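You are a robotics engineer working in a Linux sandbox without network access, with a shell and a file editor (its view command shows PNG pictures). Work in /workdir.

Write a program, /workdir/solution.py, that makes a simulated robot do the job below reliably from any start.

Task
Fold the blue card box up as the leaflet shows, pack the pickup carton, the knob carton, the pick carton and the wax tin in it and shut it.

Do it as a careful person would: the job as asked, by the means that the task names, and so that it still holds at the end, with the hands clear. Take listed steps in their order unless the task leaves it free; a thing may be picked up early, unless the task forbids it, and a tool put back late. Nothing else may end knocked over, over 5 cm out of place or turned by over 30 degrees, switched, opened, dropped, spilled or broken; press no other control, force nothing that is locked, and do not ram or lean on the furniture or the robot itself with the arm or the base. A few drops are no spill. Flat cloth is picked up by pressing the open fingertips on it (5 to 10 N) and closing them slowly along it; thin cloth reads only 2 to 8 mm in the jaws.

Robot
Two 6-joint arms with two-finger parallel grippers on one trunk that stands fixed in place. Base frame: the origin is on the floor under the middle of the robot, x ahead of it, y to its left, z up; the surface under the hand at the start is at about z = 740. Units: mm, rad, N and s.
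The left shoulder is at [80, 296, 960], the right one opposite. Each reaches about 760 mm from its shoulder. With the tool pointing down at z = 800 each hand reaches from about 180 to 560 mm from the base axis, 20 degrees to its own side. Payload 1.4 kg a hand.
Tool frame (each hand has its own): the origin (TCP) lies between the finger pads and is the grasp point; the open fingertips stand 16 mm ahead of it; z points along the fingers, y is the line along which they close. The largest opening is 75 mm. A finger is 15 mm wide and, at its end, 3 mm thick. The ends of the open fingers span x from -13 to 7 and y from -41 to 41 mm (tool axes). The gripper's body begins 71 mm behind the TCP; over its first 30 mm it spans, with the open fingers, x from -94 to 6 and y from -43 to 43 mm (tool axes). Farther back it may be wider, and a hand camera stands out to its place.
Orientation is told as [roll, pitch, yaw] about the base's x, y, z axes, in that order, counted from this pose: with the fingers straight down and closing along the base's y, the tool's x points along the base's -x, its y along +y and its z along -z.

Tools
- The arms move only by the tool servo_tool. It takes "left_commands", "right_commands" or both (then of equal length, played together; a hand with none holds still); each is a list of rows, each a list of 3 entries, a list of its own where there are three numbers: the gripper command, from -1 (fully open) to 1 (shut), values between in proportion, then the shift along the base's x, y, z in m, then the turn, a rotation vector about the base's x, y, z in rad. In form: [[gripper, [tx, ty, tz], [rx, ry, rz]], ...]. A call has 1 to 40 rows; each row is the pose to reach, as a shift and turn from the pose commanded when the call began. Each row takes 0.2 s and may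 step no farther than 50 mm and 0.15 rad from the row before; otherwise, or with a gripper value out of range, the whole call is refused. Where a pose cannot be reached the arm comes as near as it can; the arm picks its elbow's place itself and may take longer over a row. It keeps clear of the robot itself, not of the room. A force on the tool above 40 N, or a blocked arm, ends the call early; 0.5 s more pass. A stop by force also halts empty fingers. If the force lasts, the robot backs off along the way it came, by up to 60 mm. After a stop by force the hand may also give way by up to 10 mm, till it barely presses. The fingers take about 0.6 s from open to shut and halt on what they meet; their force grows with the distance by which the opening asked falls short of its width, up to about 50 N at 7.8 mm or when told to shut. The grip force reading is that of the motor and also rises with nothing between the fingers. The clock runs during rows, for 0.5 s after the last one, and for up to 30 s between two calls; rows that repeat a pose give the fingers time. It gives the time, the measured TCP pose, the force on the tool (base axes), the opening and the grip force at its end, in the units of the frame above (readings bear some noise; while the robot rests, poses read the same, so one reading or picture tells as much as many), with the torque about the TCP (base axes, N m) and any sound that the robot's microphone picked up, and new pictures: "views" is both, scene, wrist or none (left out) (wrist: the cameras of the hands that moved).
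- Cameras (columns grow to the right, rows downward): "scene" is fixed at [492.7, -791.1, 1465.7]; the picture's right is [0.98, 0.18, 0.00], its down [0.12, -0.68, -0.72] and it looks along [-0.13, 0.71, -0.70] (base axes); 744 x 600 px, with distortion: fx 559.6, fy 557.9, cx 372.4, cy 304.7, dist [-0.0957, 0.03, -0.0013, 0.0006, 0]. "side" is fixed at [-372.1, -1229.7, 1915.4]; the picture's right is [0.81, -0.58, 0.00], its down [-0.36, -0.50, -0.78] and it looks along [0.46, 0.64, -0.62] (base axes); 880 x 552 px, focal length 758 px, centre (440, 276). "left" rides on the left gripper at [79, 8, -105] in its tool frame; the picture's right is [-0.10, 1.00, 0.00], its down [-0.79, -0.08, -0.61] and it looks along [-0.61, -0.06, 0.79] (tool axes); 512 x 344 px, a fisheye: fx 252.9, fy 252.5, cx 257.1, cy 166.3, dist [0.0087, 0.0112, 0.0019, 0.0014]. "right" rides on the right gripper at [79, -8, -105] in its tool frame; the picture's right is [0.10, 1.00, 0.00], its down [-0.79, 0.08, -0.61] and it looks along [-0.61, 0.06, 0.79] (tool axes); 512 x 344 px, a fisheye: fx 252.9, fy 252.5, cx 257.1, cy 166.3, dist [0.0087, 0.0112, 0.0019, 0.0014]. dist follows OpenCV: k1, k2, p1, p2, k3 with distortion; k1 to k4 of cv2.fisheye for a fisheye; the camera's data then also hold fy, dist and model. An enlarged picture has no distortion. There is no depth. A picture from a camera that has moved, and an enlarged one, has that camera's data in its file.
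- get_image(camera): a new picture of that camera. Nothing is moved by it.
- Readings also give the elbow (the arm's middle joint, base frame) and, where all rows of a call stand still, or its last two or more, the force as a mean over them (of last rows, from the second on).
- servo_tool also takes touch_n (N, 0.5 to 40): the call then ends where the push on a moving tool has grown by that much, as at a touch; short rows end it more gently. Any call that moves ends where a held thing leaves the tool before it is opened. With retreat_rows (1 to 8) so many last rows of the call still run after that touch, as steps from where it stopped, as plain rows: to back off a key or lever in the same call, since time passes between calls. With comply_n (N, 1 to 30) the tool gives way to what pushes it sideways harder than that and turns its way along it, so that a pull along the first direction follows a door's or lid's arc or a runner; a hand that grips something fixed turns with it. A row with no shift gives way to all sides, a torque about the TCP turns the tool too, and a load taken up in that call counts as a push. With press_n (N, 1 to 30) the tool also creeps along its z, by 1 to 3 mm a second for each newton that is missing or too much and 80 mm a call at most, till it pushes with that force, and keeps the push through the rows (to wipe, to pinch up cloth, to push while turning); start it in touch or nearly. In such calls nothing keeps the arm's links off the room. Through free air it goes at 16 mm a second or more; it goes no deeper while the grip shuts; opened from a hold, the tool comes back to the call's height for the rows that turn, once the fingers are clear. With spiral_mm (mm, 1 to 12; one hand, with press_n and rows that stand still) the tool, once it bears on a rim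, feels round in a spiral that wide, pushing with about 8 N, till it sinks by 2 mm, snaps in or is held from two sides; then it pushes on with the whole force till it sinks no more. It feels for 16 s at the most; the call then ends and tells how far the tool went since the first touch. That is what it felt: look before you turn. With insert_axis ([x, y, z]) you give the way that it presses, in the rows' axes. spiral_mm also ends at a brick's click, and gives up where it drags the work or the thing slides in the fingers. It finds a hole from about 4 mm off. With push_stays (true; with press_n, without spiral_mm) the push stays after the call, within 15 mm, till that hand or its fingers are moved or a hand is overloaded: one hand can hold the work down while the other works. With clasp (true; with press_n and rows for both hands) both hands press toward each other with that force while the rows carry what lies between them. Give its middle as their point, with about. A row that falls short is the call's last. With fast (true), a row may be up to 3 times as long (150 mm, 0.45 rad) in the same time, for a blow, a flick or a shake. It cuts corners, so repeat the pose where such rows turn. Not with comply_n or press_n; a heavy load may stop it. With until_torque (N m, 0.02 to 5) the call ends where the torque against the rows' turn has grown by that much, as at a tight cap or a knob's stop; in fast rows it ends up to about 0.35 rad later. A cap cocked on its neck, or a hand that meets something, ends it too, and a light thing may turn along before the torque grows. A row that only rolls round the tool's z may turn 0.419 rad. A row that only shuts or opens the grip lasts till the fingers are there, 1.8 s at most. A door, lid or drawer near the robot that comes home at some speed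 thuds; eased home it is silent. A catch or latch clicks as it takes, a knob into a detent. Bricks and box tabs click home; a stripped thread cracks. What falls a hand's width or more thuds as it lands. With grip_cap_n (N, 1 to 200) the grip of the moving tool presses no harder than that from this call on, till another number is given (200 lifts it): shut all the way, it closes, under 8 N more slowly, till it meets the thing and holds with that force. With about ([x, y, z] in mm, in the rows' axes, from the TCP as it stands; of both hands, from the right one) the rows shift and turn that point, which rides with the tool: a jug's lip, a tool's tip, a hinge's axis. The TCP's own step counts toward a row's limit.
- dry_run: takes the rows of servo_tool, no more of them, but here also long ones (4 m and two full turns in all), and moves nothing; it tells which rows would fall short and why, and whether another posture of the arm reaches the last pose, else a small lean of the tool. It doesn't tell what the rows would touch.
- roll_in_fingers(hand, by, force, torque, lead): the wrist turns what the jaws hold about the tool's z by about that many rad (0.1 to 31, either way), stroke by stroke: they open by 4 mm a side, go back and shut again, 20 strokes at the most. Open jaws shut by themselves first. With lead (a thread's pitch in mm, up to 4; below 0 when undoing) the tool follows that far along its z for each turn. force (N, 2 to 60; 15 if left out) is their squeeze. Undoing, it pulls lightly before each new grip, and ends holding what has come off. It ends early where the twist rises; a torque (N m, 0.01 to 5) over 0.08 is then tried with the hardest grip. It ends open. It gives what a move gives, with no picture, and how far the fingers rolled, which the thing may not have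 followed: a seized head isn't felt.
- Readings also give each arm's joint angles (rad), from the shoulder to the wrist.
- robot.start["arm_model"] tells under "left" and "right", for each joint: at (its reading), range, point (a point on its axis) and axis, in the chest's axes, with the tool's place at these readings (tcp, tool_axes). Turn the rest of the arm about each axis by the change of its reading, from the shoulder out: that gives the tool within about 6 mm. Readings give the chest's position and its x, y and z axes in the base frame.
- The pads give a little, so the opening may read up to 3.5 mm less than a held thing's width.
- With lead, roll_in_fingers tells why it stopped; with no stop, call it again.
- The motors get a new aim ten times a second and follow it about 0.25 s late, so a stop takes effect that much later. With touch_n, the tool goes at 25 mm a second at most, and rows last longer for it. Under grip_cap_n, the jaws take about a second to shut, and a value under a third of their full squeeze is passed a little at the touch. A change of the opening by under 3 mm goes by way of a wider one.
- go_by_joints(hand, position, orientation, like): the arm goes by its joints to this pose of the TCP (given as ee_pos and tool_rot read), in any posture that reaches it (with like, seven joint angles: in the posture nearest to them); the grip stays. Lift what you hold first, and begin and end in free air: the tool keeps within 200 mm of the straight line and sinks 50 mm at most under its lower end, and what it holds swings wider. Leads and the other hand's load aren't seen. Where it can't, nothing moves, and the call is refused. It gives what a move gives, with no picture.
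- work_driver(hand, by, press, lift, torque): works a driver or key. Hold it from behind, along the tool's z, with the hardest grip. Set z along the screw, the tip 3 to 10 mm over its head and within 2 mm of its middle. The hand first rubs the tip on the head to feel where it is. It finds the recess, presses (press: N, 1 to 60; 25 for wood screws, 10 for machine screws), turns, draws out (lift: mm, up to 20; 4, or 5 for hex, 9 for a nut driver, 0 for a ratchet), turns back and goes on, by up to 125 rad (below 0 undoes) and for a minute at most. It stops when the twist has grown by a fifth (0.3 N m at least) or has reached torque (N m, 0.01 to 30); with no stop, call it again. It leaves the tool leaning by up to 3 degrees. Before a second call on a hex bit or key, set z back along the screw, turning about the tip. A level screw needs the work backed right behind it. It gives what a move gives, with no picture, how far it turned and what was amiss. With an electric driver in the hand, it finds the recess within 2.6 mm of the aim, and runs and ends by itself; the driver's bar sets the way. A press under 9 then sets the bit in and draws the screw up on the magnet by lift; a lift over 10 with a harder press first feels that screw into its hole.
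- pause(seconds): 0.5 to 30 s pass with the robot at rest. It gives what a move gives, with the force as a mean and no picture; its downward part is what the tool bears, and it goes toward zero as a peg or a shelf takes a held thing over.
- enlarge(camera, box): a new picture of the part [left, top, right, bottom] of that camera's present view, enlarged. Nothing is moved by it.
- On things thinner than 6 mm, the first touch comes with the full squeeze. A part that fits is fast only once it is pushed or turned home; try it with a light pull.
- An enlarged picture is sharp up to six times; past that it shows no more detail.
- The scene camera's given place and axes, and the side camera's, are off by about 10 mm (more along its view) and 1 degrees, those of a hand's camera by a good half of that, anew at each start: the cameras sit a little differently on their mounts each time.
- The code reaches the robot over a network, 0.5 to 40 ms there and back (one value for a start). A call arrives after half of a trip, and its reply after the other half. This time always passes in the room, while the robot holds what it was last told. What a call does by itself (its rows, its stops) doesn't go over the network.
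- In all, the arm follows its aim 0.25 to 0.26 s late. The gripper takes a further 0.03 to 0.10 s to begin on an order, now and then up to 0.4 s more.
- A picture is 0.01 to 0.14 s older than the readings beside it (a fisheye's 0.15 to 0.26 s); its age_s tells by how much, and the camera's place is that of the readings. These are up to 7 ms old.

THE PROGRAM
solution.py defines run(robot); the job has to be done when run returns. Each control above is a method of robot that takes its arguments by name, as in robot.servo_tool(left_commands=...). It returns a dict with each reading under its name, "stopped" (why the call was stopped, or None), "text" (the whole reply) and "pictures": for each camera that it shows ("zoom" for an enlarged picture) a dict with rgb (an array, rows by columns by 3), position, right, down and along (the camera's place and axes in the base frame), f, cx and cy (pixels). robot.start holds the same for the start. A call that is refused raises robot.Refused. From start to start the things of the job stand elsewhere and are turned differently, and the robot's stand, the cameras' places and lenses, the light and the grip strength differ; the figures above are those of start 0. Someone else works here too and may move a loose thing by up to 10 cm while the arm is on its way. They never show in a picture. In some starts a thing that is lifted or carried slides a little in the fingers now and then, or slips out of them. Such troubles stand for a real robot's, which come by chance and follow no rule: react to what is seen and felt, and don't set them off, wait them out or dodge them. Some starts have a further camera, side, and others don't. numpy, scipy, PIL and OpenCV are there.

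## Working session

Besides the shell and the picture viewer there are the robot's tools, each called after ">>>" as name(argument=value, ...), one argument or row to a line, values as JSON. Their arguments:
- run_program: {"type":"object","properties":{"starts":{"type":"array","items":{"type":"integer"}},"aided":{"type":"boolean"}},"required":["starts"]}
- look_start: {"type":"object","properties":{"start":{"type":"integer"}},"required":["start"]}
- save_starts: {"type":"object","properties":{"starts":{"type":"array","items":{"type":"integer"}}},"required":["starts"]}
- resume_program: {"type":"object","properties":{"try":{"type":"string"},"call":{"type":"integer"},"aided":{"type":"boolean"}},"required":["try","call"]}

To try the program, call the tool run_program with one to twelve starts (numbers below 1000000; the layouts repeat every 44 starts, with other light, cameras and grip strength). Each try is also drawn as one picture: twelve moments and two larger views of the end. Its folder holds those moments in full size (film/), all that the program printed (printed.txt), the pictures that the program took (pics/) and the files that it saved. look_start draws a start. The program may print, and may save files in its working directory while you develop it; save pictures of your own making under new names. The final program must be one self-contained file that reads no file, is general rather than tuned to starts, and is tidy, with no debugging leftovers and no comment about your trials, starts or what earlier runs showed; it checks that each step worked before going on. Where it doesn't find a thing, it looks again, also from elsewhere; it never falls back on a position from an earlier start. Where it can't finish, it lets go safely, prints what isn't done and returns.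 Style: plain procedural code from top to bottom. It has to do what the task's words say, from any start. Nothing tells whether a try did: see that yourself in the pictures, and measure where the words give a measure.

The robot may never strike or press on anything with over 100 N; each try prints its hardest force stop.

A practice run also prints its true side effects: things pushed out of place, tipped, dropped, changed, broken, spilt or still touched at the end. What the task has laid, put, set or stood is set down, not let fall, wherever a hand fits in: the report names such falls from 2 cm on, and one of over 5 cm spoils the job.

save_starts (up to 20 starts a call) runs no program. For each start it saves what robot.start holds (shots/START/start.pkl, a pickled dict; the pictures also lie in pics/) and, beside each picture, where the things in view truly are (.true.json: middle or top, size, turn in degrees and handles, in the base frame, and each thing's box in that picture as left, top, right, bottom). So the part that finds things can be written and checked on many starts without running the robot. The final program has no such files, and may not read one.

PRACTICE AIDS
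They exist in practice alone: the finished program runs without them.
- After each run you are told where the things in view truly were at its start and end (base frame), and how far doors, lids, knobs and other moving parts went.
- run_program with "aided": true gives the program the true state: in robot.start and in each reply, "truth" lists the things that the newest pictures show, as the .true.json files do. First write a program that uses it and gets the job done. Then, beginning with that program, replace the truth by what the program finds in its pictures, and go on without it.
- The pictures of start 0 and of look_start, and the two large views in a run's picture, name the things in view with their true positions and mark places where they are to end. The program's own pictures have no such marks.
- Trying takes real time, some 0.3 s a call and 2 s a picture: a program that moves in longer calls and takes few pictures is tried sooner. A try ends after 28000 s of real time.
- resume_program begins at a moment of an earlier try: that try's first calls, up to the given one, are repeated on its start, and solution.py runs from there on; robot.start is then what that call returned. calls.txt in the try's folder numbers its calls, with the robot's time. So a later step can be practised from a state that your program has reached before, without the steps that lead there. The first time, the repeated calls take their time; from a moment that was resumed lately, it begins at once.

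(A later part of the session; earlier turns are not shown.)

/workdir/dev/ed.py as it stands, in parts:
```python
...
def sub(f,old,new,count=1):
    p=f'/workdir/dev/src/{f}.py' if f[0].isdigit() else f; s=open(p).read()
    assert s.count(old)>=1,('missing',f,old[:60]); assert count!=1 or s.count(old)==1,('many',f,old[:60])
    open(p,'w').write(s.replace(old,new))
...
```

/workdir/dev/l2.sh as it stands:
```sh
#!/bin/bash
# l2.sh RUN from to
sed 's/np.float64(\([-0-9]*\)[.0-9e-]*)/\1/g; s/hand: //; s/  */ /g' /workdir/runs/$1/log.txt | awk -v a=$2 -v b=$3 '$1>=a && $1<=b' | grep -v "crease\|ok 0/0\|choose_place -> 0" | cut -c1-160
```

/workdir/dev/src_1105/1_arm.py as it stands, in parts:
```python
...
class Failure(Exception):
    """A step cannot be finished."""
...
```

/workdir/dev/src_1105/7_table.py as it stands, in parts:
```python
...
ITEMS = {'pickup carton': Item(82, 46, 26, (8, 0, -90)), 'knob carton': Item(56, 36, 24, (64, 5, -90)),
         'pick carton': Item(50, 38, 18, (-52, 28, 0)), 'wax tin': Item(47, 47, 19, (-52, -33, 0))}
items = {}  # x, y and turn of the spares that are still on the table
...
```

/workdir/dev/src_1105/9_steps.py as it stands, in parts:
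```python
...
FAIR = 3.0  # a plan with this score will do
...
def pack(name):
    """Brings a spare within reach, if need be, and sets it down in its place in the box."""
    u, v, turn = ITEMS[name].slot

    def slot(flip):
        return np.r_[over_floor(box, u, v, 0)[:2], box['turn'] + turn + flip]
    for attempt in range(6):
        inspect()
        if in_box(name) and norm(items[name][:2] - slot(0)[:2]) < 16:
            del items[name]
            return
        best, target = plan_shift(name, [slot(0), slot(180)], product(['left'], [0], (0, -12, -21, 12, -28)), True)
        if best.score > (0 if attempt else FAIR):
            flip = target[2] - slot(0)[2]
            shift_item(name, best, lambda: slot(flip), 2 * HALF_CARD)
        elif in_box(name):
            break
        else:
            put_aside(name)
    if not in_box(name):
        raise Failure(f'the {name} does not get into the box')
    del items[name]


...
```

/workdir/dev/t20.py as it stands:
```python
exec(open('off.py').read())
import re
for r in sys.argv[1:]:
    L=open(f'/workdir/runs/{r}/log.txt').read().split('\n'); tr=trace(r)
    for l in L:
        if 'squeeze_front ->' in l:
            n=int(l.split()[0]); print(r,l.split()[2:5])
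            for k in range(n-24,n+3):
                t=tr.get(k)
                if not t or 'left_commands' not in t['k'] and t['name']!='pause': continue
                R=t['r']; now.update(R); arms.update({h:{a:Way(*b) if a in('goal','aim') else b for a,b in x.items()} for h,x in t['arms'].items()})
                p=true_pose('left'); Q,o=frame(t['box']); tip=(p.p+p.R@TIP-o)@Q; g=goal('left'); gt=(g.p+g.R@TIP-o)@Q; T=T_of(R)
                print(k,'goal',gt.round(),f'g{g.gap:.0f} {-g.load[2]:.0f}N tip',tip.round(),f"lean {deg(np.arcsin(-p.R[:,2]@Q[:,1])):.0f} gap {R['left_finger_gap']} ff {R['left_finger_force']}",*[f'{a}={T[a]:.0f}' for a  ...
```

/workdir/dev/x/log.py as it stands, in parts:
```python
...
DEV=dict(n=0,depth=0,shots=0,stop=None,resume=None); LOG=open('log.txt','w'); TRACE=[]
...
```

```bash
cd /workdir/dev; python3 t20.py 106_start25 | cut -c1-190 | head -120; ./l2.sh 106_start25 180 480 | cut -c1-160
```

```text
106_start25 ['squeeze_front', '->', 'False']
324 goal [-0. 96. 84.] g0 1N tip [ 2. 90. 90.] lean 29 gap 0.0 ff 43.1 
326 goal [ 0. 96. 73.] g30 2N tip [ 2. 82. 83.] lean 31 gap 30.2 ff 0.1 
327 goal [ 1. 97. 59.] g60 3N tip [ 2. 81. 69.] lean 31 gap 60.0 ff 0.1 
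328 goal [ 1. 93. 57.] g60 5N tip [ 2. 76. 64.] lean 30 gap 59.8 ff 0.1 
329 goal [ 1. 89. 55.] g60 8N tip [ 1. 72. 56.] lean 28 gap 60.0 ff 0.1 
330 goal [ 1. 84. 52.] g58 9N tip [ 1. 72. 47.] lean 23 gap 58.1 ff 0.1 
331 goal [ 0. 80. 47.] g56 10N tip [-2. 80. 32.] lean 17 gap 56.2 ff 0.5 
332 goal [ 0. 77. 44.] g51 11N tip [-4. 83. 27.] lean 11 gap 51.6 ff 1.1 
333 goal [ 0. 74. 40.] g46 10N tip [-5. 86. 20.] lean 5 gap 46.8 ff 1.5 
334 goal [ 0. 67. 26.] g32 9N tip [-8. 72.  7.] lean -1 gap 32.4 ff 0.3 
335 goal [ 0. 67. 18.] g32 12N tip [-7. 71.  5.] lean -1 gap 32.4 ff 0.1 
338 goal [ 0. 76. 17.] g14 2N tip [-5. 79.  8.] lean -1 gap 19.2 ff 47.1 
339 goal [ 0. 76. 17.] g0 2N tip [-5. 82.  8.] lean -1 gap 8.4 ff 55.4 
340 goal [ 0. 76. 17.] g8 2N tip [-5. 82.  8.] lean -1 gap 8.9 ff 16.1 
341 goal [ 0. 79.  4.] g8 24N tip [-8. 81.  1.] lean -1 gap 8.9 ff 15.6 
342 goal [ 0. 79.  4.] g11 24N tip [-9. 83. -0.] lean -0 gap 10.8 ff 0.5 
343 goal [ 0. 79.  4.] g0 24N tip [-9. 82. -1.] lean -0 gap 8.4 ff 55.9 
344 goal [ 0. 79.  4.] g7 24N tip [-8. 81.  0.] lean -0 gap 8.9 ff 13.8 
345 goal [ 0. 79.  4.] g7 24N tip [-8. 81.  0.] lean -0 gap 8.9 ff 13.8 
346 goal [ 0. 79.  4.] g12 24N tip [-8. 83.  0.] lean -1 gap 11.8 ff 0.2 
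347 goal [ 0. 79.  4.] g12 24N tip [-8. 83.  0.] lean -1 gap 11.8 ff 0.1 
348 goal [ 0. 77.  4.] g12 -0N tip [-2. 79.  9.] lean 0 gap 12.0 ff 2.2 
349 goal [ 0. 76. 17.] g14 2N tip [-1. 80.  9.] lean -1 gap 14.4 ff 3.8 
350 goal [ 0. 76. 17.] g0 2N tip [-2. 81.  8.] lean -1 gap 8.4 ff 56.3 
106_start25 ['squeeze_front', '->', 'False']
335 goal [ 0. 67. 18.] g32 12N tip [-7. 71.  5.] lean -1 gap 32.4 ff 0.1 
338 goal [ 0. 76. 17.] g14 2N tip [-5. 79.  8.] lean -1 gap 19.2 ff 47.1 
339 goal [ 0. 76. 17.] g0 2N tip [-5. 82.  8.] lean -1 gap 8.4 ff 55.4 
340 goal [ 0. 76. 17.] g8 2N tip [-5. 82.  8.] lean -1 gap 8.9 ff 16.1 
341 goal [ 0. 79.  4.] g8 24N tip [-8. 81.  1.] lean -1 gap 8.9 ff 15.6 
342 goal [ 0. 79.  4.] g11 24N tip [-9. 83. -0.] lean -0 gap 10.8 ff 0.5 
343 goal [ 0. 79.  4.] g0 24N tip [-9. 82. -1.] lean -0 gap 8.4 ff 55.9 
344 goal [ 0. 79.  4.] g7 24N tip [-8. 81.  0.] lean -0 gap 8.9 ff 13.8 
345 goal [ 0. 79.  4.] g7 24N tip [-8. 81.  0.] lean -0 gap 8.9 ff 13.8 
346 goal [ 0. 79.  4.] g12 24N tip [-8. 83.  0.] lean -1 gap 11.8 ff 0.2 
347 goal [ 0. 79.  4.] g12 24N tip [-8. 83.  0.] lean -1 gap 11.8 ff 0.1 
348 goal [ 0. 77.  4.] g12 -0N tip [-2. 79.  9.] lean 0 gap 12.0 ff 2.2 
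349 goal [ 0. 76. 17.] g14 2N tip [-1. 80.  9.] lean -1 gap 14.4 ff 3.8 
350 goal [ 0. 76. 17.] g0 2N tip [-2. 81.  8.] lean -1 gap 8.4 ff 56.3 
351 goal [ 0. 76. 17.] g8 2N tip [-3. 80.  8.] lean -1 gap 8.9 ff 16.0 
352 goal [ 0. 79.  4.] g8 24N tip [-6. 81. -0.] lean -1 gap 8.9 ff 15.8 
353 goal [ 0. 79.  4.] g11 24N tip [-5. 81.  1.] lean -0 gap 11.3 ff 0.1 
354 goal [ 0. 79.  4.] g0 24N tip [-5. 80.  1.] lean -0 gap 8.4 ff 56.2 
355 goal [ 0. 79.  4.] g7 24N tip [-5. 81.  0.] lean -0 gap 8.9 ff 13.7 
356 goal [ 0. 79.  4.] g7 24N tip [-5. 81.  0.] lean -0 gap 8.9 ff 13.9 
357 goal [ 0. 79.  4.] g12 24N tip [-5. 83.  1.] lean -0 gap 12.0 ff 0.1 
358 goal [ 0. 79.  4.] g12 24N tip [-5. 83.  1.] lean -0 gap 11.8 ff 0.3 
359 goal [ 0. 77.  4.] g12 -0N tip [-1. 79.  8.] lean 0 gap 12.0 ff 2.2 
360 goal [ 0. 77.  4.] g75 -0N tip [ 2. 77.  7.] lean 0 gap 74.6 ff 0.3 
361 goal [ 0. 77. 79.] g75 -0N tip [ 1. 80. 78.] lean -0 gap 74.6 ff 0.0 
106_start25 ['squeeze_front', '->', 'False']
395 goal [ 0. 67. 26.] g32 9N tip [-5. 74.  5.] lean -2 gap 31.7 ff 0.6 
396 goal [ 0. 67. 18.] g32 12N tip [-4. 72.  4.] lean -1 gap 31.7 ff 0.0 
399 goal [ 0. 76. 17.] g14 2N tip [-3. 77.  6.] lean -1 gap 17.3 ff 0.9 
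403 goal [ 0. 76. 17.] g14 2N tip [-3. 78.  6.] lean -1 gap 14.2 ff 2.8 
407 goal [ 0. 76. 17.] g14 2N tip [-2. 78.  7.] lean -1 gap 14.2 ff 2.5 
408 goal [ 0. 76. 17.] g0 2N tip [-2. 79.  7.] lean -1 gap 8.4 ff 55.7 
409 goal [ 0. 76. 17.] g8 2N tip [-3. 80.  7.] lean -1 gap 9.1 ff 10.9 
410 goal [-0. 79.  4.] g8 24N tip [-5. 80. -0.] lean -1 gap 8.9 ff 11.0 
411 goal [-0. 79.  4.] g11 24N tip [-5. 82. -0.] lean -0 gap 10.8 ff 0.7 
412 goal [-0. 79.  4.] g0 24N tip [-5. 81. -1.] lean -0 gap 8.4 ff 56.2 
413 goal [-0. 79.  4.] g7 24N tip [-5. 81. -1.] lean -0 gap 8.9 ff 13.6 
414 goal [-0. 79.  4.] g7 24N tip [-5. 81. -1.] lean -0 gap 8.9 ff 13.5 
415 goal [-0. 79.  4.] g12 24N tip [-6. 83. -1.] lean -0 gap 12.0 ff 0.3 
416 goal [-0. 79.  4.] g12 24N tip [-6. 83. -1.] lean -0 gap 12.0 ff 0.3 
417 goal [-0. 77.  4.] g12 -0N tip [-3. 80.  5.] lean -0 gap 12.0 ff 2.0 
418 goal [ 0. 76. 17.] g14 2N tip [-1. 81.  6.] lean -1 gap 17.5 ff 1.8 
106_start25 ['squeeze_front', '->', 'False']
408 goal [ 0. 76. 17.] g0 2N tip [-2. 79.  7.] lean -1 gap 8.4 ff 55.7 
409 goal [ 0. 76. 17.] g8 2N tip [-3. 80.  7.] lean -1 gap 9.1 ff 10.9 
410 goal [-0. 79.  4.] g8 24N tip [-5. 80. -0.] lean -1 gap 8.9 ff 11.0 
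411 goal [-0. 79.  4.] g11 24N tip [-5. 82. -0.] lean -0 gap 10.8 ff 0.7 
412 goal [-0. 79.  4.] g0 24N tip [-5. 81. -1.] lean -0 gap 8.4 ff 56.2 
413 goal [-0. 79.  4.] g7 24N tip [-5. 81. -1.] lean -0 gap 8.9 ff 13.6 
414 goal [-0. 79.  4.] g7 24N tip [-5. 81. -1.] lean -0 gap 8.9 ff 13.5 
415 goal [-0. 79.  4.] g12 24N tip [-6. 83. -1.] lean -0 gap 12.0 ff 0.3 
416 goal [-0. 79.  4.] g12 24N tip [-6. 83. -1.] lean -0 gap 12.0 ff 0.3 
417 goal [-0. 77.  4.] g12 -0N tip [-3. 80.  5.] lean -0 gap 12.0 ff 2.0 
418 goal [ 0. 76. 17.] g14 2N tip [-1. 81.  6.] lean -1 gap 17.5 ff 1.8 
422 goal [ 0. 76. 17.] g14 2N tip [-0. 81.  7.] lean -1 gap 14.4 ff 1.2 
423 goal [ 0. 76. 17.] g0 2N tip [-0. 81.  7.] lean -1 gap 8.4 ff 56.8 
424 goal [ 0. 76. 17.] g8 2N tip [-0. 81.  7.] lean -1 gap 9.1 ff 11.2 
425 goal [-0. 79.  4.] g8 24N tip [-4. 81. -0.] lean -1 gap 9.1 ff 10.6 
426 goal [-0. 79.  4.] g11 24N tip [-4. 82. -0.] lean -1 gap 10.8 ff 0.3 
427 goal [-0. 79.  4.] g0 24N tip [-4. 81. -1.] lean -0 gap 8.4 ff 56.4 
428 goal [-0. 79.  4.] g7 24N tip [-4. 82. -1.] lean -0 gap 8.9 ff 13.3 
429 goal [-0. 79.  4.] g7 24N tip [-4. 82. -1.] lean -0 gap 8.9 ff 14.0 
430 goal [-0. 79.  4.] g12 24N tip [-4. 83. -1.] lean -1 gap 11.8 ff 0.2 
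431 goal [-0. 79.  4.] g12 24N tip [-4. 83. -1.] lean -1 gap 11.8 ff 0.1 
432 goal [-0. 77.  4.] g12 -0N tip [-0. 79.  7.] lean 0 gap 12.2 ff 1.9 
433 goal [-0. 77.  4.] g75 -0N tip [ 2. 77.  6.] lean 0 gap 74.9 ff 0.1 
434 goal [-0. 77. 79.] g75 -0N tip [ 2. 78. 75.] lean -0 gap 74.9 ff 0.0 
106_start25 ['squeeze_front', '->', 'True']
445 goal [ -1. 108.  91.] g68 -0N tip [ -1. 109.  89.] lean 28 gap 67.9 ff 0.0 
446 goal [ -1. 108.  91.] g68 -0N tip [ -2. 109.  88.] lean 28 gap 67.9 ff 0.1 
447 goal [ -1. 104.  45.] g68 -0N tip [ -2. 104.  46.] lean 28 gap 67.9 ff 0.0 
449 goal [-0. 66. 38.] g34 5N tip [ 1. 63. 39.] lean 9 gap 34.1 ff 2.8 
450 goal [-0. 67. 26.] g32 9N tip [-6. 70.  6.] lean -2 gap 32.2 ff 0.1 
451 goal [-0. 67. 18.] g32 12N tip [-5. 70.  4.] lean -2 gap 32.2 ff 0.2 
454 goal [-0. 76. 17.] g14 2N tip [-4. 77.  6.] lean -1 gap 17.8 ff 2.1 
458 goal [-0. 76. 17.] g14 2N tip [-3. 79.  7.] lean -1 gap 14.2 ff 3.3 
459 goal [-0. 76. 17.] g0 2N tip [-3. 81.  7.] lean -1 gap 8.4 ff 56.4 
460 goal [-0. 76. 17.] g8 2N tip [-3. 81.  7.] lean -1 gap 9.1 ff 11.6 
461 goal [-0. 79.  4.] g8 24N tip [-7. 82. -1.] lean -1 gap 8.9 ff 11.2 
462 goal [-0. 79.  4.] g11 24N tip [-6. 82. -1.] lean -0 gap 10.6 ff 0.7 
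463 goal [-0. 79.  4.] g0 24N tip [-6. 82. -1.] lean -0 gap 8.4 ff 55.8 
464 goal [-0. 79.  4.] g7 24N tip [-6. 82. -1.] lean -0 gap 8.9 ff 13.6 
465 goal [-0. 79.  4.] g7 24N tip [-6. 82. -1.] lean -0 gap 8.9 ff 13.9 
466 goal [-0. 79.  4.] g12 24N tip [-6. 83. -1.] lean -0 gap 12.0 ff 0.2 
467 goal [-0. 79.  4.] g12 24N tip [-6. 83. -1.] lean -0 gap 12.0 ff 0.5 
468 goal [-0. 77.  4.] g12 -0N tip [ 1. 79.  8.] lean 0 gap 12.2 ff 1.5 
469 goal [-0. 77.  4.] g75 -0N tip [ 2. 77.  6.] lean 0 gap 74.9 ff 0.1 
470 goal [-0. 77. 79.] g75 -0N tip [ 1. 80. 77.] lean -0 gap 74.9 ff 0.0 
106_start25 ['squeeze_front', '->', 'False']
481 goal [ -1. 108.  91.] g68 -0N tip [ -1. 109.  89.] lean 28 gap 67.9 ff 0.0 
482 goal [ -1. 108.  91.] g68 -0N tip [ -1. 109.  89.] lean 28 gap 67.9 ff 0.0 
483 goal [ -1. 104.  45.] g68 -0N tip [ -2. 102.  47.] lean 28 gap 67.9 ff 0.3 
484 goal [ -1. 104.  45.] g68 -0N tip [ -1. 102.  45.] lean 28 gap 67.9 ff 0.2 
486 goal [-0. 66. 38.] g34 5N tip [-1. 65. 39.] lean 9 gap 34.3 ff 2.7 
 190 384 overbend 13 calls 21N true None
 194 394 look#32r ok 121/141 466 -94 -16 BE+=-42 S-=94 FE-=-35 BE-=-36
 194 394 == 2 the front ears cpu 70
 194 394 choose_place -> 1 (405 -95 -8) 5s
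 194 394 move_box (405 -95 -8)
 197 408 look#33r ok 94/107 466 -94 -16
 204 417 look#34r ok 95/108 401 -95 -8
 204 417 make_room -> P(15 {left, pitch: -6} (0, -50)) 6s
 204 417 move_box (375 -120 2)
 206 422 look#35r ok 95/109 402 -95 -8
 216 433 look#36r ok 101/111 372 -121 2
 216 433 make_room -> P(21 {right, flip: 1, along: 0, pitch: -3} None) 3s
 216 433 lift inner right {right, flip: 1, along: 0, pitch: -3}
 218 437 look#37r ok 59/66 373 -120 2
 234 460 look#38r ok 25/26 373 -119 2 IW=6
 234 460 make_room -> P(21 {right, flip: 1, along: 0, pitch: -3} None) 0s
 234 460 lift inner right {right, flip: 1, along: 0, pitch: 3}
 236 464 look#39r ok 62/70 374 -119 2
 255 490 look#40r ok 0/27 374 -119 2 IW=17?
 257 496 look#41l ok 105/114 374 -119 2 IW=17
 257 496 fold front ear+ 78 145 158 (375 -120 2)
 257 496 bend front ear+ 145 (375 -120 2)
 257 496 make_room -> P(18 {left, yaw: 0, lean: 20, pitch: -30} (0, -50)) 0s
 257 496 hold_down right 0 -50 . 14
 259 501 look#42r ok 102/105 374 -120 2
 263 507 look#43l ok 63/69 376 -120 2
 273 528 look#44l ok 71/73 377 -119 3 S+=85 FE+=88
 273 528 fold front ear- 78 145 158 (375 -120 2)
 273 528 bend front ear- 145 (375 -120 2)
 273 528 move_box (390 -120 -8)
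 276 544 look#45r ok 89/96 376 -119 2
 283 553 look#46r ok 96/104 391 -117 -8
 283 553 make_room -> P(21 {left, yaw: 0, lean: 20, pitch: 0} (0, -50)) 6s
 283 553 hold_down right 0 -50 . 14
 285 558 look#47r ok 101/107 390 -117 -8
 289 566 look#48l ok 110/112 388 -117 -8
 300 587 look#49l ok 144/148 389 -117 -7 S-=84 FE-=87
 300 587 == 3 the front wall cpu 90
 300 587 roll_front
 300 587 make_room -> P(6 {left, pitch: -6} (0, -50)) 0s
 300 587 seat +
 303 598 look#50r ok 92/95 389 -117 -8
 307 603 seat -
 310 613 look#51l ok 120/128 389 -118 -8 S+=92
 314 618 hold_down right 0 -50 . 14
 317 628 look#52r ok 115/129 390 -116 -8 S-=93
 321 635 look#53l ok 102/113 391 -119 -8
 348 670 squeeze_front -> False 0s
 359 687 squeeze_front -> False 0s
 361 690 press_front 0
 363 692 front_stands -> False 0s
 363 692 roll_front
 365 695 look#54r ok 105/134 397 -115 -8 FW=50? IW=61
 367 698 look#55r ok 100/110 399 -116 -9 FW=48
 367 698 move_box (375 -120 2)
 370 711 look#56r ok 72/81 400 -115 -9
 379 721 look#57r ok 88/97 377 -119 2
 379 721 make_room -> P(21 {left, pitch: -6} (0, -50)) 4s
 379 721 hold_down right 0 -50 . 14
 381 730 look#58r ok 104/123 378 -120 2
 385 735 turn_over_again {left, pitch: -6}
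 387 740 look#59l ok 72/75 378 -123 2
 391 746 STOP stopped in row 3 (left hand): the held thing left the tool; the commanded pose is now the measured one
 399 755 STOP stopped in row 5 (left hand): the held thing left the tool; the commanded pose is now the measured one
 403 760 STOP stopped in row 1 (left hand): the held thing left the tool; the commanded pose is now the measured one
 417 778 squeeze_front -> False 0s
 418 778 STOP stopped in row 8 (left hand): the held thing left the tool; the commanded pose is now the measured one
 432 798 squeeze_front -> False 0s
 434 801 press_front 0
 436 803 front_stands -> False 0s
 436 803 roll_front
 438 806 look#60l ok 91/98 383 -121 1 FW=50 IW=59
 438 806 make_room -> P(21 {left, pitch: -6} (0, -50)) 0s
 438 806 hold_down right 0 -50 . 14
 440 809 look#61r ok 96/114 382 -118 2
 444 814 turn_over_again {left, pitch: -6}
 446 816 look#62l ok 76/77 383 -118 2
 454 828 STOP stopped in row 5 (left hand): the held thing left the tool; the commanded pose is now the measured one
 468 847 squeeze_front -> True 0s
 470 850 press_front 0
 472 851 front_stands -> False 0s
 472 851 roll_front
 474 854 look#63l ok 114/123 388 -118 1 FW=50 IW=56
 474 854 make_room -> P(20 {left, pitch: -6} (0, -50)) 0s
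 474 854 hold_down right 0 -50 . 14
 476 857 look#64r ok 93/113 388 -115 1
 480 861 turn_over_again {left, pitch: -6}
```

```bash
cd /workdir/dev; python3 t20.py 106_start24 106_start26 106_start27 104_start23| cut -c1-190 | grep -v -E "g(7|12|11|75) " | head -100; grep -n "ROLL" -B3 -A45 src/3_ways.py | sed -n 1,110p
```

```text
106_start24 ['squeeze_front', '->', 'True']
225 goal [ 1. 94. 58.] g60 5N tip [-1. 78. 63.] lean 30 gap 59.9 ff 0.1 
226 goal [ 1. 90. 56.] g60 7N tip [-2. 74. 56.] lean 28 gap 59.9 ff 0.0 
227 goal [ 1. 84. 53.] g58 9N tip [-2. 71. 47.] lean 23 gap 58.0 ff 0.3 
228 goal [ 0. 80. 48.] g56 10N tip [-3. 74. 33.] lean 18 gap 56.2 ff 1.3 
229 goal [ 0. 76. 45.] g51 10N tip [-5. 78. 27.] lean 11 gap 51.4 ff 1.2 
230 goal [ 0. 73. 41.] g46 10N tip [-5. 81. 26.] lean 6 gap 46.5 ff 1.3 
231 goal [ 0. 67. 26.] g32 9N tip [-7. 71.  6.] lean -1 gap 29.0 ff 1.8 
232 goal [ 0. 67. 18.] g32 12N tip [-7. 69.  5.] lean -1 gap 32.4 ff 2.0 
235 goal [ 0. 76. 17.] g14 2N tip [-5. 75.  7.] lean 0 gap 14.0 ff 1.6 
239 goal [ 0. 76. 17.] g14 2N tip [-4. 78.  8.] lean -0 gap 14.2 ff 1.8 
240 goal [ 0. 76. 17.] g0 2N tip [-3. 77.  8.] lean -0 gap 8.7 ff 25.6 
241 goal [ 0. 76. 17.] g8 2N tip [-3. 77.  8.] lean -0 gap 8.7 ff 25.4 
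242 goal [ 0. 79.  4.] g8 24N tip [-6. 79.  1.] lean -0 gap 8.8 ff 25.7 
244 goal [ 0. 79.  4.] g0 24N tip [-6. 79.  0.] lean 0 gap 8.5 ff 58.0 
106_start26 ['squeeze_front', '->', 'True']
254 goal [ 1. 94. 58.] g60 5N tip [-2. 80. 64.] lean 30 gap 59.2 ff 0.1 
255 goal [ 1. 90. 56.] g60 7N tip [-2. 76. 57.] lean 28 gap 59.6 ff 0.0 
256 goal [ 1. 85. 53.] g58 9N tip [-2. 73. 49.] lean 23 gap 58.4 ff 0.1 
257 goal [ 0. 80. 48.] g56 10N tip [-2. 73. 41.] lean 19 gap 56.8 ff 0.7 
258 goal [ 0. 76. 46.] g51 10N tip [-4. 78. 30.] lean 12 gap 50.8 ff 0.6 
259 goal [ 0. 73. 42.] g46 10N tip [-5. 83. 24.] lean 6 gap 46.0 ff 1.3 
260 goal [-0. 67. 26.] g32 9N tip [-7. 70.  7.] lean -1 gap 32.0 ff 2.3 
261 goal [-0. 67. 18.] g32 12N tip [-7. 69.  6.] lean -1 gap 32.0 ff 1.7 
264 goal [-0. 76. 17.] g14 2N tip [-4. 77.  8.] lean -0 gap 14.0 ff 0.1 
268 goal [-0. 76. 17.] g14 2N tip [-2. 78.  8.] lean -0 gap 14.0 ff 0.5 
269 goal [-0. 76. 17.] g0 2N tip [-2. 79.  8.] lean -1 gap 8.4 ff 52.0 
270 goal [-0. 76. 17.] g8 2N tip [-2. 79.  8.] lean -1 gap 9.2 ff 9.0 
271 goal [-0. 79.  4.] g8 24N tip [-4. 80.  2.] lean -0 gap 9.2 ff 9.0 
273 goal [-0. 79.  4.] g0 24N tip [-4. 80.  2.] lean 0 gap 8.4 ff 51.6 
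106_start27 ['squeeze_front', '->', 'True']
297 goal [ 0. 97. 85.] g0 1N tip [-2. 91. 85.] lean 29 gap 0.0 ff 42.3 
299 goal [ 0. 98. 74.] g30 2N tip [-2. 86. 79.] lean 30 gap 30.1 ff 0.0 
300 goal [ 1. 98. 60.] g60 3N tip [-1. 83. 69.] lean 31 gap 59.5 ff 0.0 
301 goal [ 1. 94. 58.] g60 5N tip [-1. 79. 64.] lean 30 gap 59.5 ff 0.1 
302 goal [ 1. 90. 56.] g60 7N tip [-1. 75. 57.] lean 28 gap 59.5 ff 0.1 
303 goal [ 1. 85. 53.] g58 9N tip [-1. 72. 50.] lean 23 gap 57.6 ff 0.0 
304 goal [ 0. 80. 48.] g56 10N tip [-2. 74. 37.] lean 18 gap 56.6 ff 1.0 
305 goal [ 0. 76. 46.] g51 10N tip [-3. 76. 32.] lean 12 gap 50.9 ff 1.1 
306 goal [ 0. 73. 42.] g46 10N tip [-4. 82. 25.] lean 6 gap 46.1 ff 1.4 
307 goal [ 0. 67. 26.] g32 9N tip [-6. 69.  7.] lean -1 gap 32.2 ff 2.1 
308 goal [ 0. 67. 18.] g32 12N tip [-5. 69.  7.] lean -1 gap 32.2 ff 1.7 
311 goal [ 0. 76. 17.] g14 2N tip [-2. 74.  9.] lean 0 gap 14.6 ff 19.8 
312 goal [ 0. 76. 17.] g0 2N tip [-1. 76.  9.] lean -0 gap 8.6 ff 31.8 
313 goal [ 0. 76. 17.] g8 2N tip [-2. 75.  8.] lean 0 gap 8.6 ff 31.7 
314 goal [-0. 79.  4.] g8 24N tip [-4. 79.  3.] lean 0 gap 8.6 ff 31.7 
316 goal [-0. 79.  4.] g0 24N tip [-4. 79.  3.] lean 0 gap 8.5 ff 58.2 
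104_start23 ['squeeze_front', '->', 'True']
311 goal [ 1. 94. 58.] g60 5N tip [-2. 76. 65.] lean 30 gap 60.1 ff 0.1 
312 goal [ 1. 90. 56.] g60 7N tip [-2. 72. 58.] lean 28 gap 60.1 ff 0.0 
313 goal [ 1. 84. 53.] g58 9N tip [-2. 70. 50.] lean 24 gap 58.2 ff 0.5 
314 goal [ 0. 80. 48.] g56 10N tip [-3. 71. 39.] lean 19 gap 56.6 ff 1.2 
315 goal [ 0. 76. 45.] g51 10N tip [-4. 77. 31.] lean 12 gap 50.9 ff 1.2 
316 goal [ 0. 73. 41.] g46 10N tip [-5. 81. 27.] lean 6 gap 46.1 ff 1.5 
317 goal [-0. 67. 26.] g32 9N tip [-8. 70.  4.] lean -1 gap 31.0 ff 7.9 
318 goal [-0. 67. 18.] g32 12N tip [-7. 70.  3.] lean -1 gap 31.8 ff 0.1 
321 goal [ 0. 76. 17.] g14 2N tip [-5. 79.  6.] lean -1 gap 17.1 ff 3.7 
325 goal [ 0. 76. 17.] g14 2N tip [-4. 79.  6.] lean -1 gap 14.4 ff 3.0 
326 goal [ 0. 76. 17.] g0 2N tip [-2. 81.  6.] lean -1 gap 8.2 ff 56.8 
327 goal [ 0. 76. 17.] g8 2N tip [-3. 82.  7.] lean -1 gap 8.8 ff 16.5 
328 goal [ 0. 79.  4.] g8 24N tip [-5. 83. -1.] lean -1 gap 8.8 ff 15.8 
330 goal [ 0. 79.  4.] g0 24N tip [-5. 83. -1.] lean -0 gap 8.4 ff 57.3 
104_start23 ['squeeze_front', '->', 'True']
409 goal [ 0. 94. 84.] g0 1N tip [-1. 81. 88.] lean 31 gap 0.0 ff 43.7 
411 goal [ 0. 95. 73.] g30 2N tip [-1. 81. 76.] lean 31 gap 30.1 ff 0.1 
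412 goal [ 1. 97. 59.] g60 4N tip [-2. 84. 58.] lean 30 gap 60.1 ff 0.0 
413 goal [ 1. 93. 57.] g60 5N tip [-5. 79. 51.] lean 28 gap 60.1 ff 0.0 
414 goal [ 1. 89. 54.] g60 8N tip [-9. 79. 41.] lean 25 gap 60.1 ff 0.0 
415 goal [ 1. 84. 51.] g58 9N tip [-11.  89.  25.] lean 19 gap 58.0 ff 0.1 
416 goal [ 0. 80. 46.] g56 10N tip [-15. 104.  12.] lean 12 gap 55.8 ff 0.1 
417 goal [ 0. 77. 43.] g51 11N tip [-17. 108.   8.] lean 5 gap 50.7 ff 0.2 
418 goal [ 0. 74. 39.] g46 10N tip [-17. 114.   5.] lean -1 gap 45.6 ff 0.1 
419 goal [ 0. 67. 26.] g32 9N tip [-15. 101.   6.] lean -7 gap 31.7 ff 0.1 
420 goal [ 0. 67. 18.] g32 12N tip [-15. 100.   5.] lean -7 gap 31.5 ff 0.0 
423 goal [ 0. 76. 17.] g14 2N tip [-5. 88.  7.] lean -3 gap 14.3 ff 0.6 
424 goal [ 0. 76. 17.] g0 2N tip [-3. 87.  7.] lean -2 gap 0.0 ff 40.0 
425 goal [ 0. 76. 17.] g8 2N tip [-1. 84.  8.] lean -2 gap 8.0 ff 0.0 
426 goal [ 0. 79.  4.] g8 24N tip [-3. 86.  0.] lean -1 gap 8.1 ff 0.5 
428 goal [ 0. 79.  4.] g0 24N tip [-3. 85. -0.] lean -1 gap 0.0 ff 44.4 
39-    return [across_hinge(box, name, grasp, width + 10, 45, 0, 75, 1),
40-            across_hinge(box, name, grasp, width + 10, -1, -3, 72, 1, (0, -15), 0),
41-            across_hinge(box, name, grasp, 3, 3, 18, width, -1, (-3, -19)),
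42:            across_hinge(box, name, grasp, 3, 3, LIFT_ROLL, width, -1, (-3, -13)),
43:            across_hinge(box, name, grasp, 0, 55, LIFT_ROLL, width + 16, -1)]
44-
45-
46:LIFT_ROLL = 37
47-
48-
49-def crease_moment(name, angle):
50-    """What it takes (N mm) to bend a crease this far for the first time."""
51-    return {'side': 4.5, 'wing': 3.4, 'flap': 2.6}[name.rstrip('+-')] * (0.38 * angle + 5.6)
52-
53-
54-def on_face(box, name, grasp, angle, effort=1.0, added=0.0, lagging=0.0):
55-    """The outer finger on a panel that is bent past upright, pushing about square to it."""
56-    r = PANELS[name].width - np.interp(angle, (90, 120), (15, 12))
57-    force, facing = effort * crease_moment(name, angle) / r + added, angle - lagging + np.interp(angle, (100, 135), (0, 10))
58-    up = r * sin(angle) - HALF_CARD * cos(angle) + 8 * abs(sin(grasp['pitch']))  # the fingertip's lower corner leads
59-    return across_hinge(box, name, grasp, r * cos(angle) + HALF_CARD * sin(angle), up, 0, 30, 1,
60-                        (-force * sin(facing), force * cos(facing)))
61-
62-
63-def push_way(box, name, grasp, over):
64-    """The outer finger takes a raised panel's edge and bends it over to `over` degrees."""
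65-    width, start = PANELS[name].width, np.clip(box[name], 3, 88)
66-    overlap = np.clip(width * sin(start) - 2, 4, 13)
67-
68-    def at(angle, effort=1.0, clear=0.0, up=0.0):
69-        c, s, early = cos(angle), sin(angle), np.interp(angle, (30, 75), (1, 0))
70-        force = effort * crease_moment(name, min(angle, (angle - start + 4.4) / 0.38)) / width
71-        high = width * s - HALF_CARD * c - np.interp(angle, (75, 90), (overlap, overlap + 2)) + 8 * abs(sin(grasp['pitch']))
72-        return across_hinge(box, name, grasp, width * c + HALF_CARD * s + clear, high + up, np.interp(angle, (60, 90), (-8, 0)),
73-                            np.interp(angle, (25, 80), (width + 14, 30)), 1,
74-                            (-5 * effort * early - 1.3 * force * (1 - early), 0.5 * force * early))
75-
76-    rest = 0.62 * (over - 9) - 12
77-    return ([at(start, 0, 9, 50), at(start, 0, 9, 4)],
78-            [at(start, 0, 8), at(start, 0), at(start, 0.5)] + [at(a) for a in np.linspace(start, 88, 11)],
79-            [on_face(box, name, grasp, a, 1, 5 * (a > 130 and 'side' in name)) for a in np.linspace(88, over, 4)[1:]],
80-            [on_face(box, name, grasp, a, 0) for a in np.linspace(over, 90, 5)[1:]] + [at(rest, 0), at(rest, 0, 4, 50)])
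81-
82-
83-def ear_way(box, name, grasp, over):
84-    """The shut fingers swing an ear round its upright hinge to `over` degrees."""
85-    s, end = (1 if name.endswith('+') else -1), PANELS[name].outward[1]
86-
87-    def at(angle, effort=1.0, clear=0.0, height=28.0):
88-        R = leaning(box, grasp['yaw'] + s * end * (max(angle, 55) - 90), grasp['pitch'], end * grasp['lean'])
89-        return against({**box, name: angle}, name, s * (101.5 + height), end * 121.2, R,
90-                       effort * (0.0163 * angle + 0.3), clear, lambda wedge: s * wedge[:, 0] < 156)
91-
--
107-# Rolling the front over: the angles of the front wall, its top and the inner wall's added
108-# bend; the hand's lean and opening; the forces across and along the inner wall; and how far
109-# from its hinge the finger bears.
110:ROLL = np.array([(0, 0, 0, 28, 0, 0, 0, 48), (20, 7, 12, 28, 0, 2, 0, 40), (45, 8, 14, 28, 0, 3, 0, 36),
111-                 (70, 8, 14, 28, 0, 3.5, 0, 28), (89, 10, 16, 28, 60, 6, 1, 17), (90, 30, 18, 25, 60, 10, 3.5, 18),
112-                 (90, 60, 18, 18, 56, 10, 3.5, 22), (90, 80, 20, 8, 46, 10, 3, 26)], float)
113-
114-
115-def roll_states(box):
116:    rows = [[np.interp(x, range(len(ROLL)), column) for column in ROLL.T] for x in np.arange(0, 7.1, 0.5)]
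117-    bend = min(box['inner'], 20)
118-    return [({**box, 'front': row[0], 'top': row[1], 'inner': bend + row[2]}, row[3:]) for row in rows]
119-
120-
121-def roll_way(box, grasp):
122-    """The fingers raise the front wall by the inner wall and turn that down over the ears."""
123-    way = []
124-    for state, (lean, gap, across, along, r) in roll_states(box):
125-        R = leaning(box, 0, grasp['pitch'], lean)
126-        if state['front'] < 89:
127-            tip = against(state, 'inner', 0, 141.1 + r, R, within=lambda wedge: wedge[:, 1] < 192.5).p + R @ TIP
128-        else:
129-            tip = point(state, 'inner', 0, 141.1 + r, -HALF_CARD)
130-        way.append(fingertip(tip, R, gap, frame(state, 'inner')[0] @ [0, along, across], -1))
131-    return way
132-
133-
134-def is_rolled(box):
135-    """Whether the inner wall has been turned over before."""
136-    return box['top'] + box['inner'] > 85
137-
138-
139-def reroll_way(box, grasp):
140-    """The outer finger sets a sprung front wall upright, and the inner one comes down on the inner wall."""
141-    start = np.clip(box['front'] - 8, 20, 45)
142-    out, high = 81.4 + 53 * cos(start), 53 * sin(start)
143-    return [fingertip(over_floor(box, 0, v, height), leaning(box, 0, grasp['pitch'], lean), gap,
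144-                      -frame(box)[0] @ [0, inward, down], 1)
145-            for v, height, lean, gap, inward, down in (
146-                (out + 18, high + 40, 28, 68, 0, 0), (out + 14, high - 6, 28, 68, 0, 0), (out + 2, high - 4, 28, 68, 1, 0),
147-                (94, 40, 28, 68, 4, 0), (83, 41, 28, 68, 6, 0), (83, 41, 24, 38, 6, 0), (83, 37, 8, 34, 5, 5))]
148-
149-
150-def astride_front(box, grasp, height, gap, force=0.0):
151-    """The fingers on both sides of the doubled front wall."""
152-    return fingertip(point(box, 'floor', 0, 82.9, height), leaning(box, 0, grasp['pitch']), gap, -force * UP, 1, -1)
153-
154-
155-def press_way(box, u, grasp):
156-    """The shut fingers press on the top of the doubled front wall."""
157-    return [fingertip(over_floor(box, u, 77, height), leaning(box, grasp['yaw'], grasp['pitch'], -3), 0, -down * UP)
158-            for height, down in ((95, 0), (63, 0), (52, 0), (54, 15), (54, 27), (56, 0), (95, 0))]
159-
160-
161-def pinch_wall(box, name, grasp, height, gap):
```

```bash
cd /workdir/dev; python3 t17.py 106_start25 52 53 54 55 59 60; cat t17.py; sed -n 1,75p src/2_box.py
```

```text
exec(open('off.py').read())
a=sys.argv[1]; show([(a,int(n)) for n in sys.argv[2:]],3,1.0)
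# ---------------------------------------------------------------- the box
# Blank coordinates (u, v, w) start at the floor's middle: v runs toward the front wall, w up.
# '+' marks the side that is farther from the robot. A box state is a dict of the floor's
# x, y and turn, and of each panel's fold angle.

HALF_CARD = 1.5
Panel = namedtuple('Panel', 'parent hinge outward width outline')


def mirrored(half):
    return half + [(-u, v) for u, v in half[::-1]]


def make_panels():
    panels = {
        'floor': (None, (0, 0), (0, 1), 0, mirrored([(101.5, -81.4), (101.5, 81.4)])),
        'front': ('floor', (0, 81.4), (0, 1), 53.1, mirrored([(101.5, 81.4), (101.5, 134.5)])),
        'top': ('front', (0, 134.5), (0, 1), 6.6, mirrored([(98.5, 134.5), (98.5, 141.1)])),
        'inner': ('top', (0, 141.1), (0, 1), 50.9, mirrored([(98.5, 141.1), (96.5, 192)])),
        'back': ('floor', (0, -81.4), (0, -1), 53.1, mirrored([(101.5, -134.5), (101.5, -81.4)])),
        'lid': ('back', (0, -134.5), (0, -1), 153, mirrored([(97.1, -287.5), (97.1, -134.5)])),
        'flap': ('lid', (0, -287.5), (0, -1), 44.5, mirrored([(81, -332), (92, -287.5)]))}
    for s, mark in ((1, '+'), (-1, '-')):
        for name, parent, (u, v), (du, dv), width, outline in (
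                ('side', 'floor', (101.5, 0), (1, 0), 53.5,
                 [(101.5, -78.2), (155, -78.2), (155, 78.2), (101.5, 78.2)]),
                ('front ear', 'side' + mark, (128, 78.2), (0, 1), 59.3,
                 [(103.5, 78.2), (153.5, 78.2), (153.5, 118), (143, 137.5), (103.5, 137.5)]),
                ('back ear', 'side' + mark, (128, -78.2), (0, -1), 59.3,
                 [(104.5, -137.5), (143, -137.5), (153.5, -118), (153.5, -78.2), (104.5, -78.2)]),
                ('wing', 'lid', (97.1, -222), (1, 0), 45.9,
                 [(97.1, -280), (143, -262), (143, -187), (131, -166), (117, -151), (105, -142),
                  (97.1, -139.5)])):
            panels[name + mark] = (parent, (s * u, v), (s * du, dv), width, [(s * a, b) for a, b in outline][::s])
    return {name: Panel(*entry[:4], np.array(entry[4], float)) for name, entry in panels.items()}


PANELS = make_panels()
FOLDS = list(PANELS)[1:]
LID_FOLDS = ['back', 'lid', 'flap']
RIDGE = -287.5  # v of the crease between the lid and its flap


def hinge_axes(name):
    """In blank coordinates: along the hinge, outward over the panel, and up."""
    du, dv = PANELS[name].outward
    return np.array([[dv, du, 0], [-du, dv, 0], [0, 0, 1.0]])


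def frame(box, name='floor'):
    """Rotation and shift that take a panel's blank coordinates to the base frame."""
    if name == 'floor':
        return spin(2, rad(box['turn'])), np.array([box['x'], box['y'], TABLE + HALF_CARD])
    R, t = frame(box, PANELS[name].parent)
    if not box[name]:
        return R, t
    axes, pivot = hinge_axes(name), np.r_[PANELS[name].hinge, 0]
    fold = axes @ spin(0, rad(box[name])) @ axes.T
    return R @ fold, t + R @ (pivot - fold @ pivot)


def point(box, name, u, v, w=0.0):
    R, t = frame(box, name)
    return R @ [u, v, w] + t


def over_floor(box, u, v, height):
    return point(box, 'floor', u, v, height - HALF_CARD)


def hinge(box, name):
    """Middle of a panel's hinge and the axes that the panel has when it is unfolded."""
    R, t = frame(box, PANELS[name].parent)
    return R @ np.r_[PANELS[name].hinge, 0] + t, R @ hinge_axes(name)
```

View /tmp/m.png

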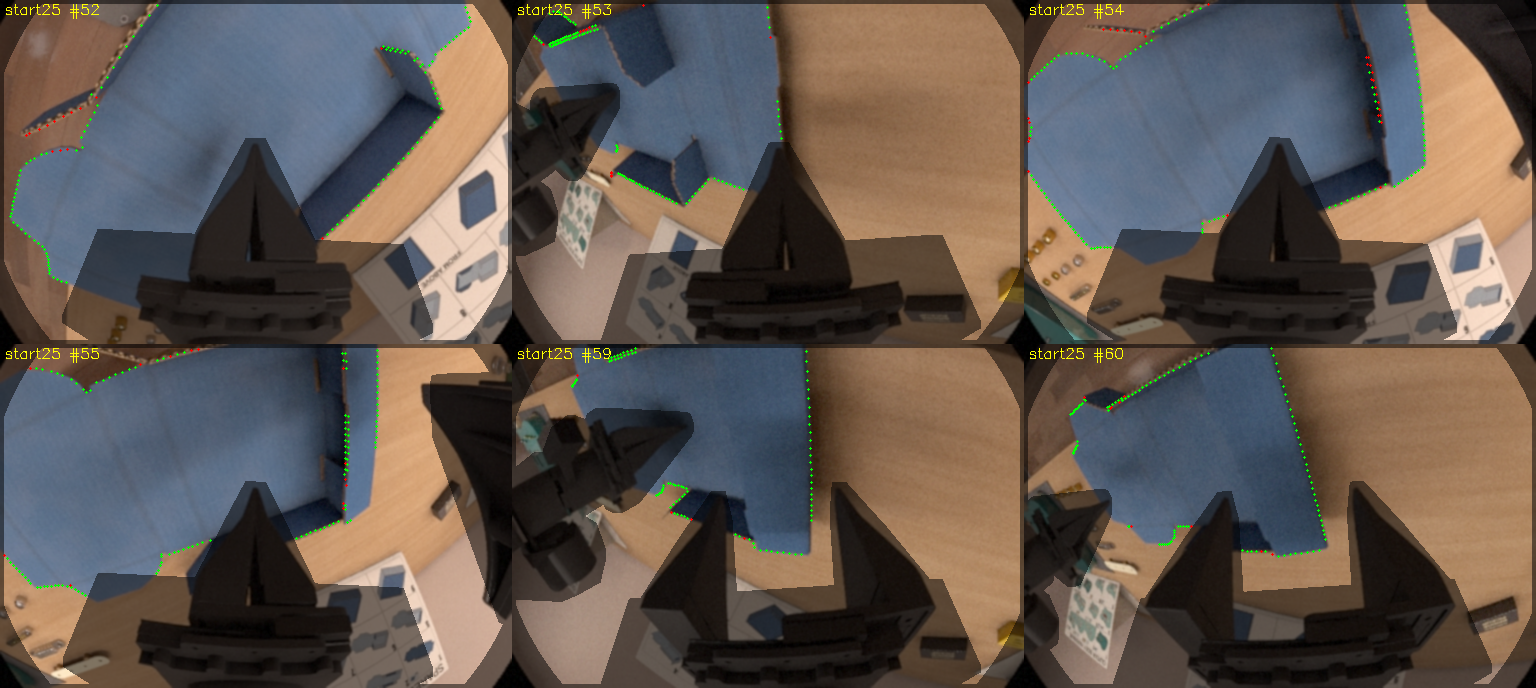

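```bash
cd /workdir/dev; cp -r src src_1145; cat > /tmp/e.py <<'E'
exec(open('ed.py').read())
sub('7_table',"(-52, 28, 0)","(-52, 31, 0)")
sub('7_table',"(-52, -33, 0)","(-52, -29, 0)")
sub('9_steps',"if best.score > (0 if attempt else FAIR):\n            flip","if best.score > FAIR - 3 * min(attempt, 3):\n            flip")
E
python3 /tmp/e.py; grep -n "def plan_shift" -A22 src/9_steps.py | grep -n "max(best"; cat build.py; sed -n 60,110p x/log.py
```

```text
11:63-            if min(take.score, ample) <= max(best[0].score + 1, 0):
"""build.py [dev suffix | stop=K | from=RUN:K ...]: concatenates the sources (and dev suffixes) into solution.py"""
import sys,glob,base64,pickle
src=''.join(open(f).read() for f in sorted(glob.glob('/workdir/dev/src/[0-9]_*.py'))).rstrip()+'\n'
for a in sys.argv[1:]:
    if a.startswith('stop='): src+=f"DEV['stop']={a[5:]}\n"
    elif a.startswith('from='):
        run,k=a[5:].split(':'); raw=open(f'/workdir/runs/{run}/state{k}.pkl','rb').read(); print('resume at call',pickle.loads(raw)['n'])
        src+=f"DEV['resume']={base64.b64encode(raw)!r}\n"
        L=pickle.load(open(f'/workdir/runs/{run}/lenses.pkl','rb')); L={h:{k:v for k,v in L[h].items() if k not in ('rays','circle')} for h in L}
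        src+=f"DEV['lenses']={base64.b64encode(pickle.dumps(L))!r}\n"
    else: src+='\n'+open(f'/workdir/dev/x/{a}.py').read()
open('/workdir/solution.py','w').write(src)
    ang=[f"{short(k)}={box[k]:.0f}"+('?' if doubt(k)>3.5 else '')+(f"/{T[k]:.0f}" if k in T else '') for k in FOLDS if abs(box[k]-box0[k])>2.5 or doubt(k)>3.5 or b0['cov'][3+FOLDS.index(k),3+FOLDS.index(k)]>12 or k in T and abs(T[k]-box[k])>3]
    say(f"look#{DEV['shots']}{shot.hand[0]}",'ok' if ok else 'BAD',f'{(w*th).sum():.0f}/{w.sum():.0f}',pos,*ang); return ok
def find_item(shot,name,base=0.0):
    r=_find(shot,name,base); T=truth()
    if DEV['shots']>12: say('item',name,f'{r[0]:.2f}',fmt(r[1]),fmt(T.get(name)))
    return r
def snapshot(k):
    pickle.dump(dict(k=k,n=DEV['n'],shots=DEV['shots'],belief=belief,arms={h:{a:tuple(b) if isinstance(b,Way) else b for a,b in arms[h].items()} for h in arms},box=box,items=items,room={a:b for a,b in room.items() if a!='space'},locked=locked,wood={h:lenses[h].get('wood') for h in SIDE},lots=link['lots']),open(f'state{k}.pkl','wb'))
def run(robot):
    t0=time.process_time(); spy=Spy(robot); first=0
    if DEV['resume'] and robot.start['time']>1:
        now.update(robot.start); P={}
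        for h,l in pickle.loads(base64.b64decode(DEV['lenses'])).items():
            m=measured(h); A=m.R@l['axes']
            P[h]=dict(position=m.p+m.R@l['at'],right=A[:,0],down=A[:,1],along=A[:,2],f=l['focal'][0],fy=l['focal'][1],cx=l['centre'][0],cy=l['centre'][1],dist=l['dist'],rgb=np.zeros((344,512,3)))
        spy.start={**robot.start,'pictures':P}
    begin(spy)
    pickle.dump({h:{k:v for k,v in lenses[h].items()} for h in SIDE},open('lenses.pkl','wb'))
    if DEV['resume'] and robot.start['time']>1:
        S=pickle.loads(base64.b64decode(DEV['resume'])); first=S['k']; DEV.update(n=S['n'],shots=S['shots']); link['lots']=S['lots']; locked.extend(S.get('locked',[]))
        for a,b in ((belief,'belief'),(box,'box'),(items,'items'),(room,'room')): a.update(S[b])
        room.setdefault('seen',room['clutter']); map_space()
        for h in SIDE:
            arms[h]={a:Way(*b) if a in('goal','aim') else b for a,b in S['arms'][h].items()}
            if S['wood'][h] is not None: lenses[h]['wood']=S['wood'][h]
    try:
        for k,(name,step) in enumerate(STEPS):
            if k<first: continue
            if k==DEV['stop']: break
            if k: snapshot(k)
            say('==',k,name,f'cpu {time.process_time()-t0:.0f}'); caution.update(DARING); step()
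            if k==0: say('room',room['near'],*[n[:6]+fmt(p) for n,p in items.items()])
        else: k+=1
        snapshot(k); print('reached',k); persist(withdraw)
    except Failure as e: print('FAILED in',k,e)
    except Exception: say(traceback.format_exc()); print('CRASH in',k,traceback.format_exc()[-400:])
    finally:
        pickle.dump([{**t,'arms':{h:{a:tuple(b) if isinstance(b,Way) else b for a,b in x.items()} for h,x in t['arms'].items()}} for t in TRACE],open('trace.pkl','wb'))
```

```bash
cd /workdir/dev; cat > x/two.py <<'E'
_rf=roll_front; DEV['rolls']=0
def roll_front():
    DEV['rolls']+=1
    if DEV['rolls']>DEV.get('most',1): raise Failure('enough')
    _rf()
E
python3 build.py log two stop=4 from=106_start25:3; tail -5 /workdir/runs/106_start25/calls.txt | cut -c1-100
```

```text
resume at call 300
560 967.2 s servo_tool
561 968.9 s servo_tool
562 970.0 s servo_tool
563 971.0 s servo_tool
564 971.7 s servo_tool
```

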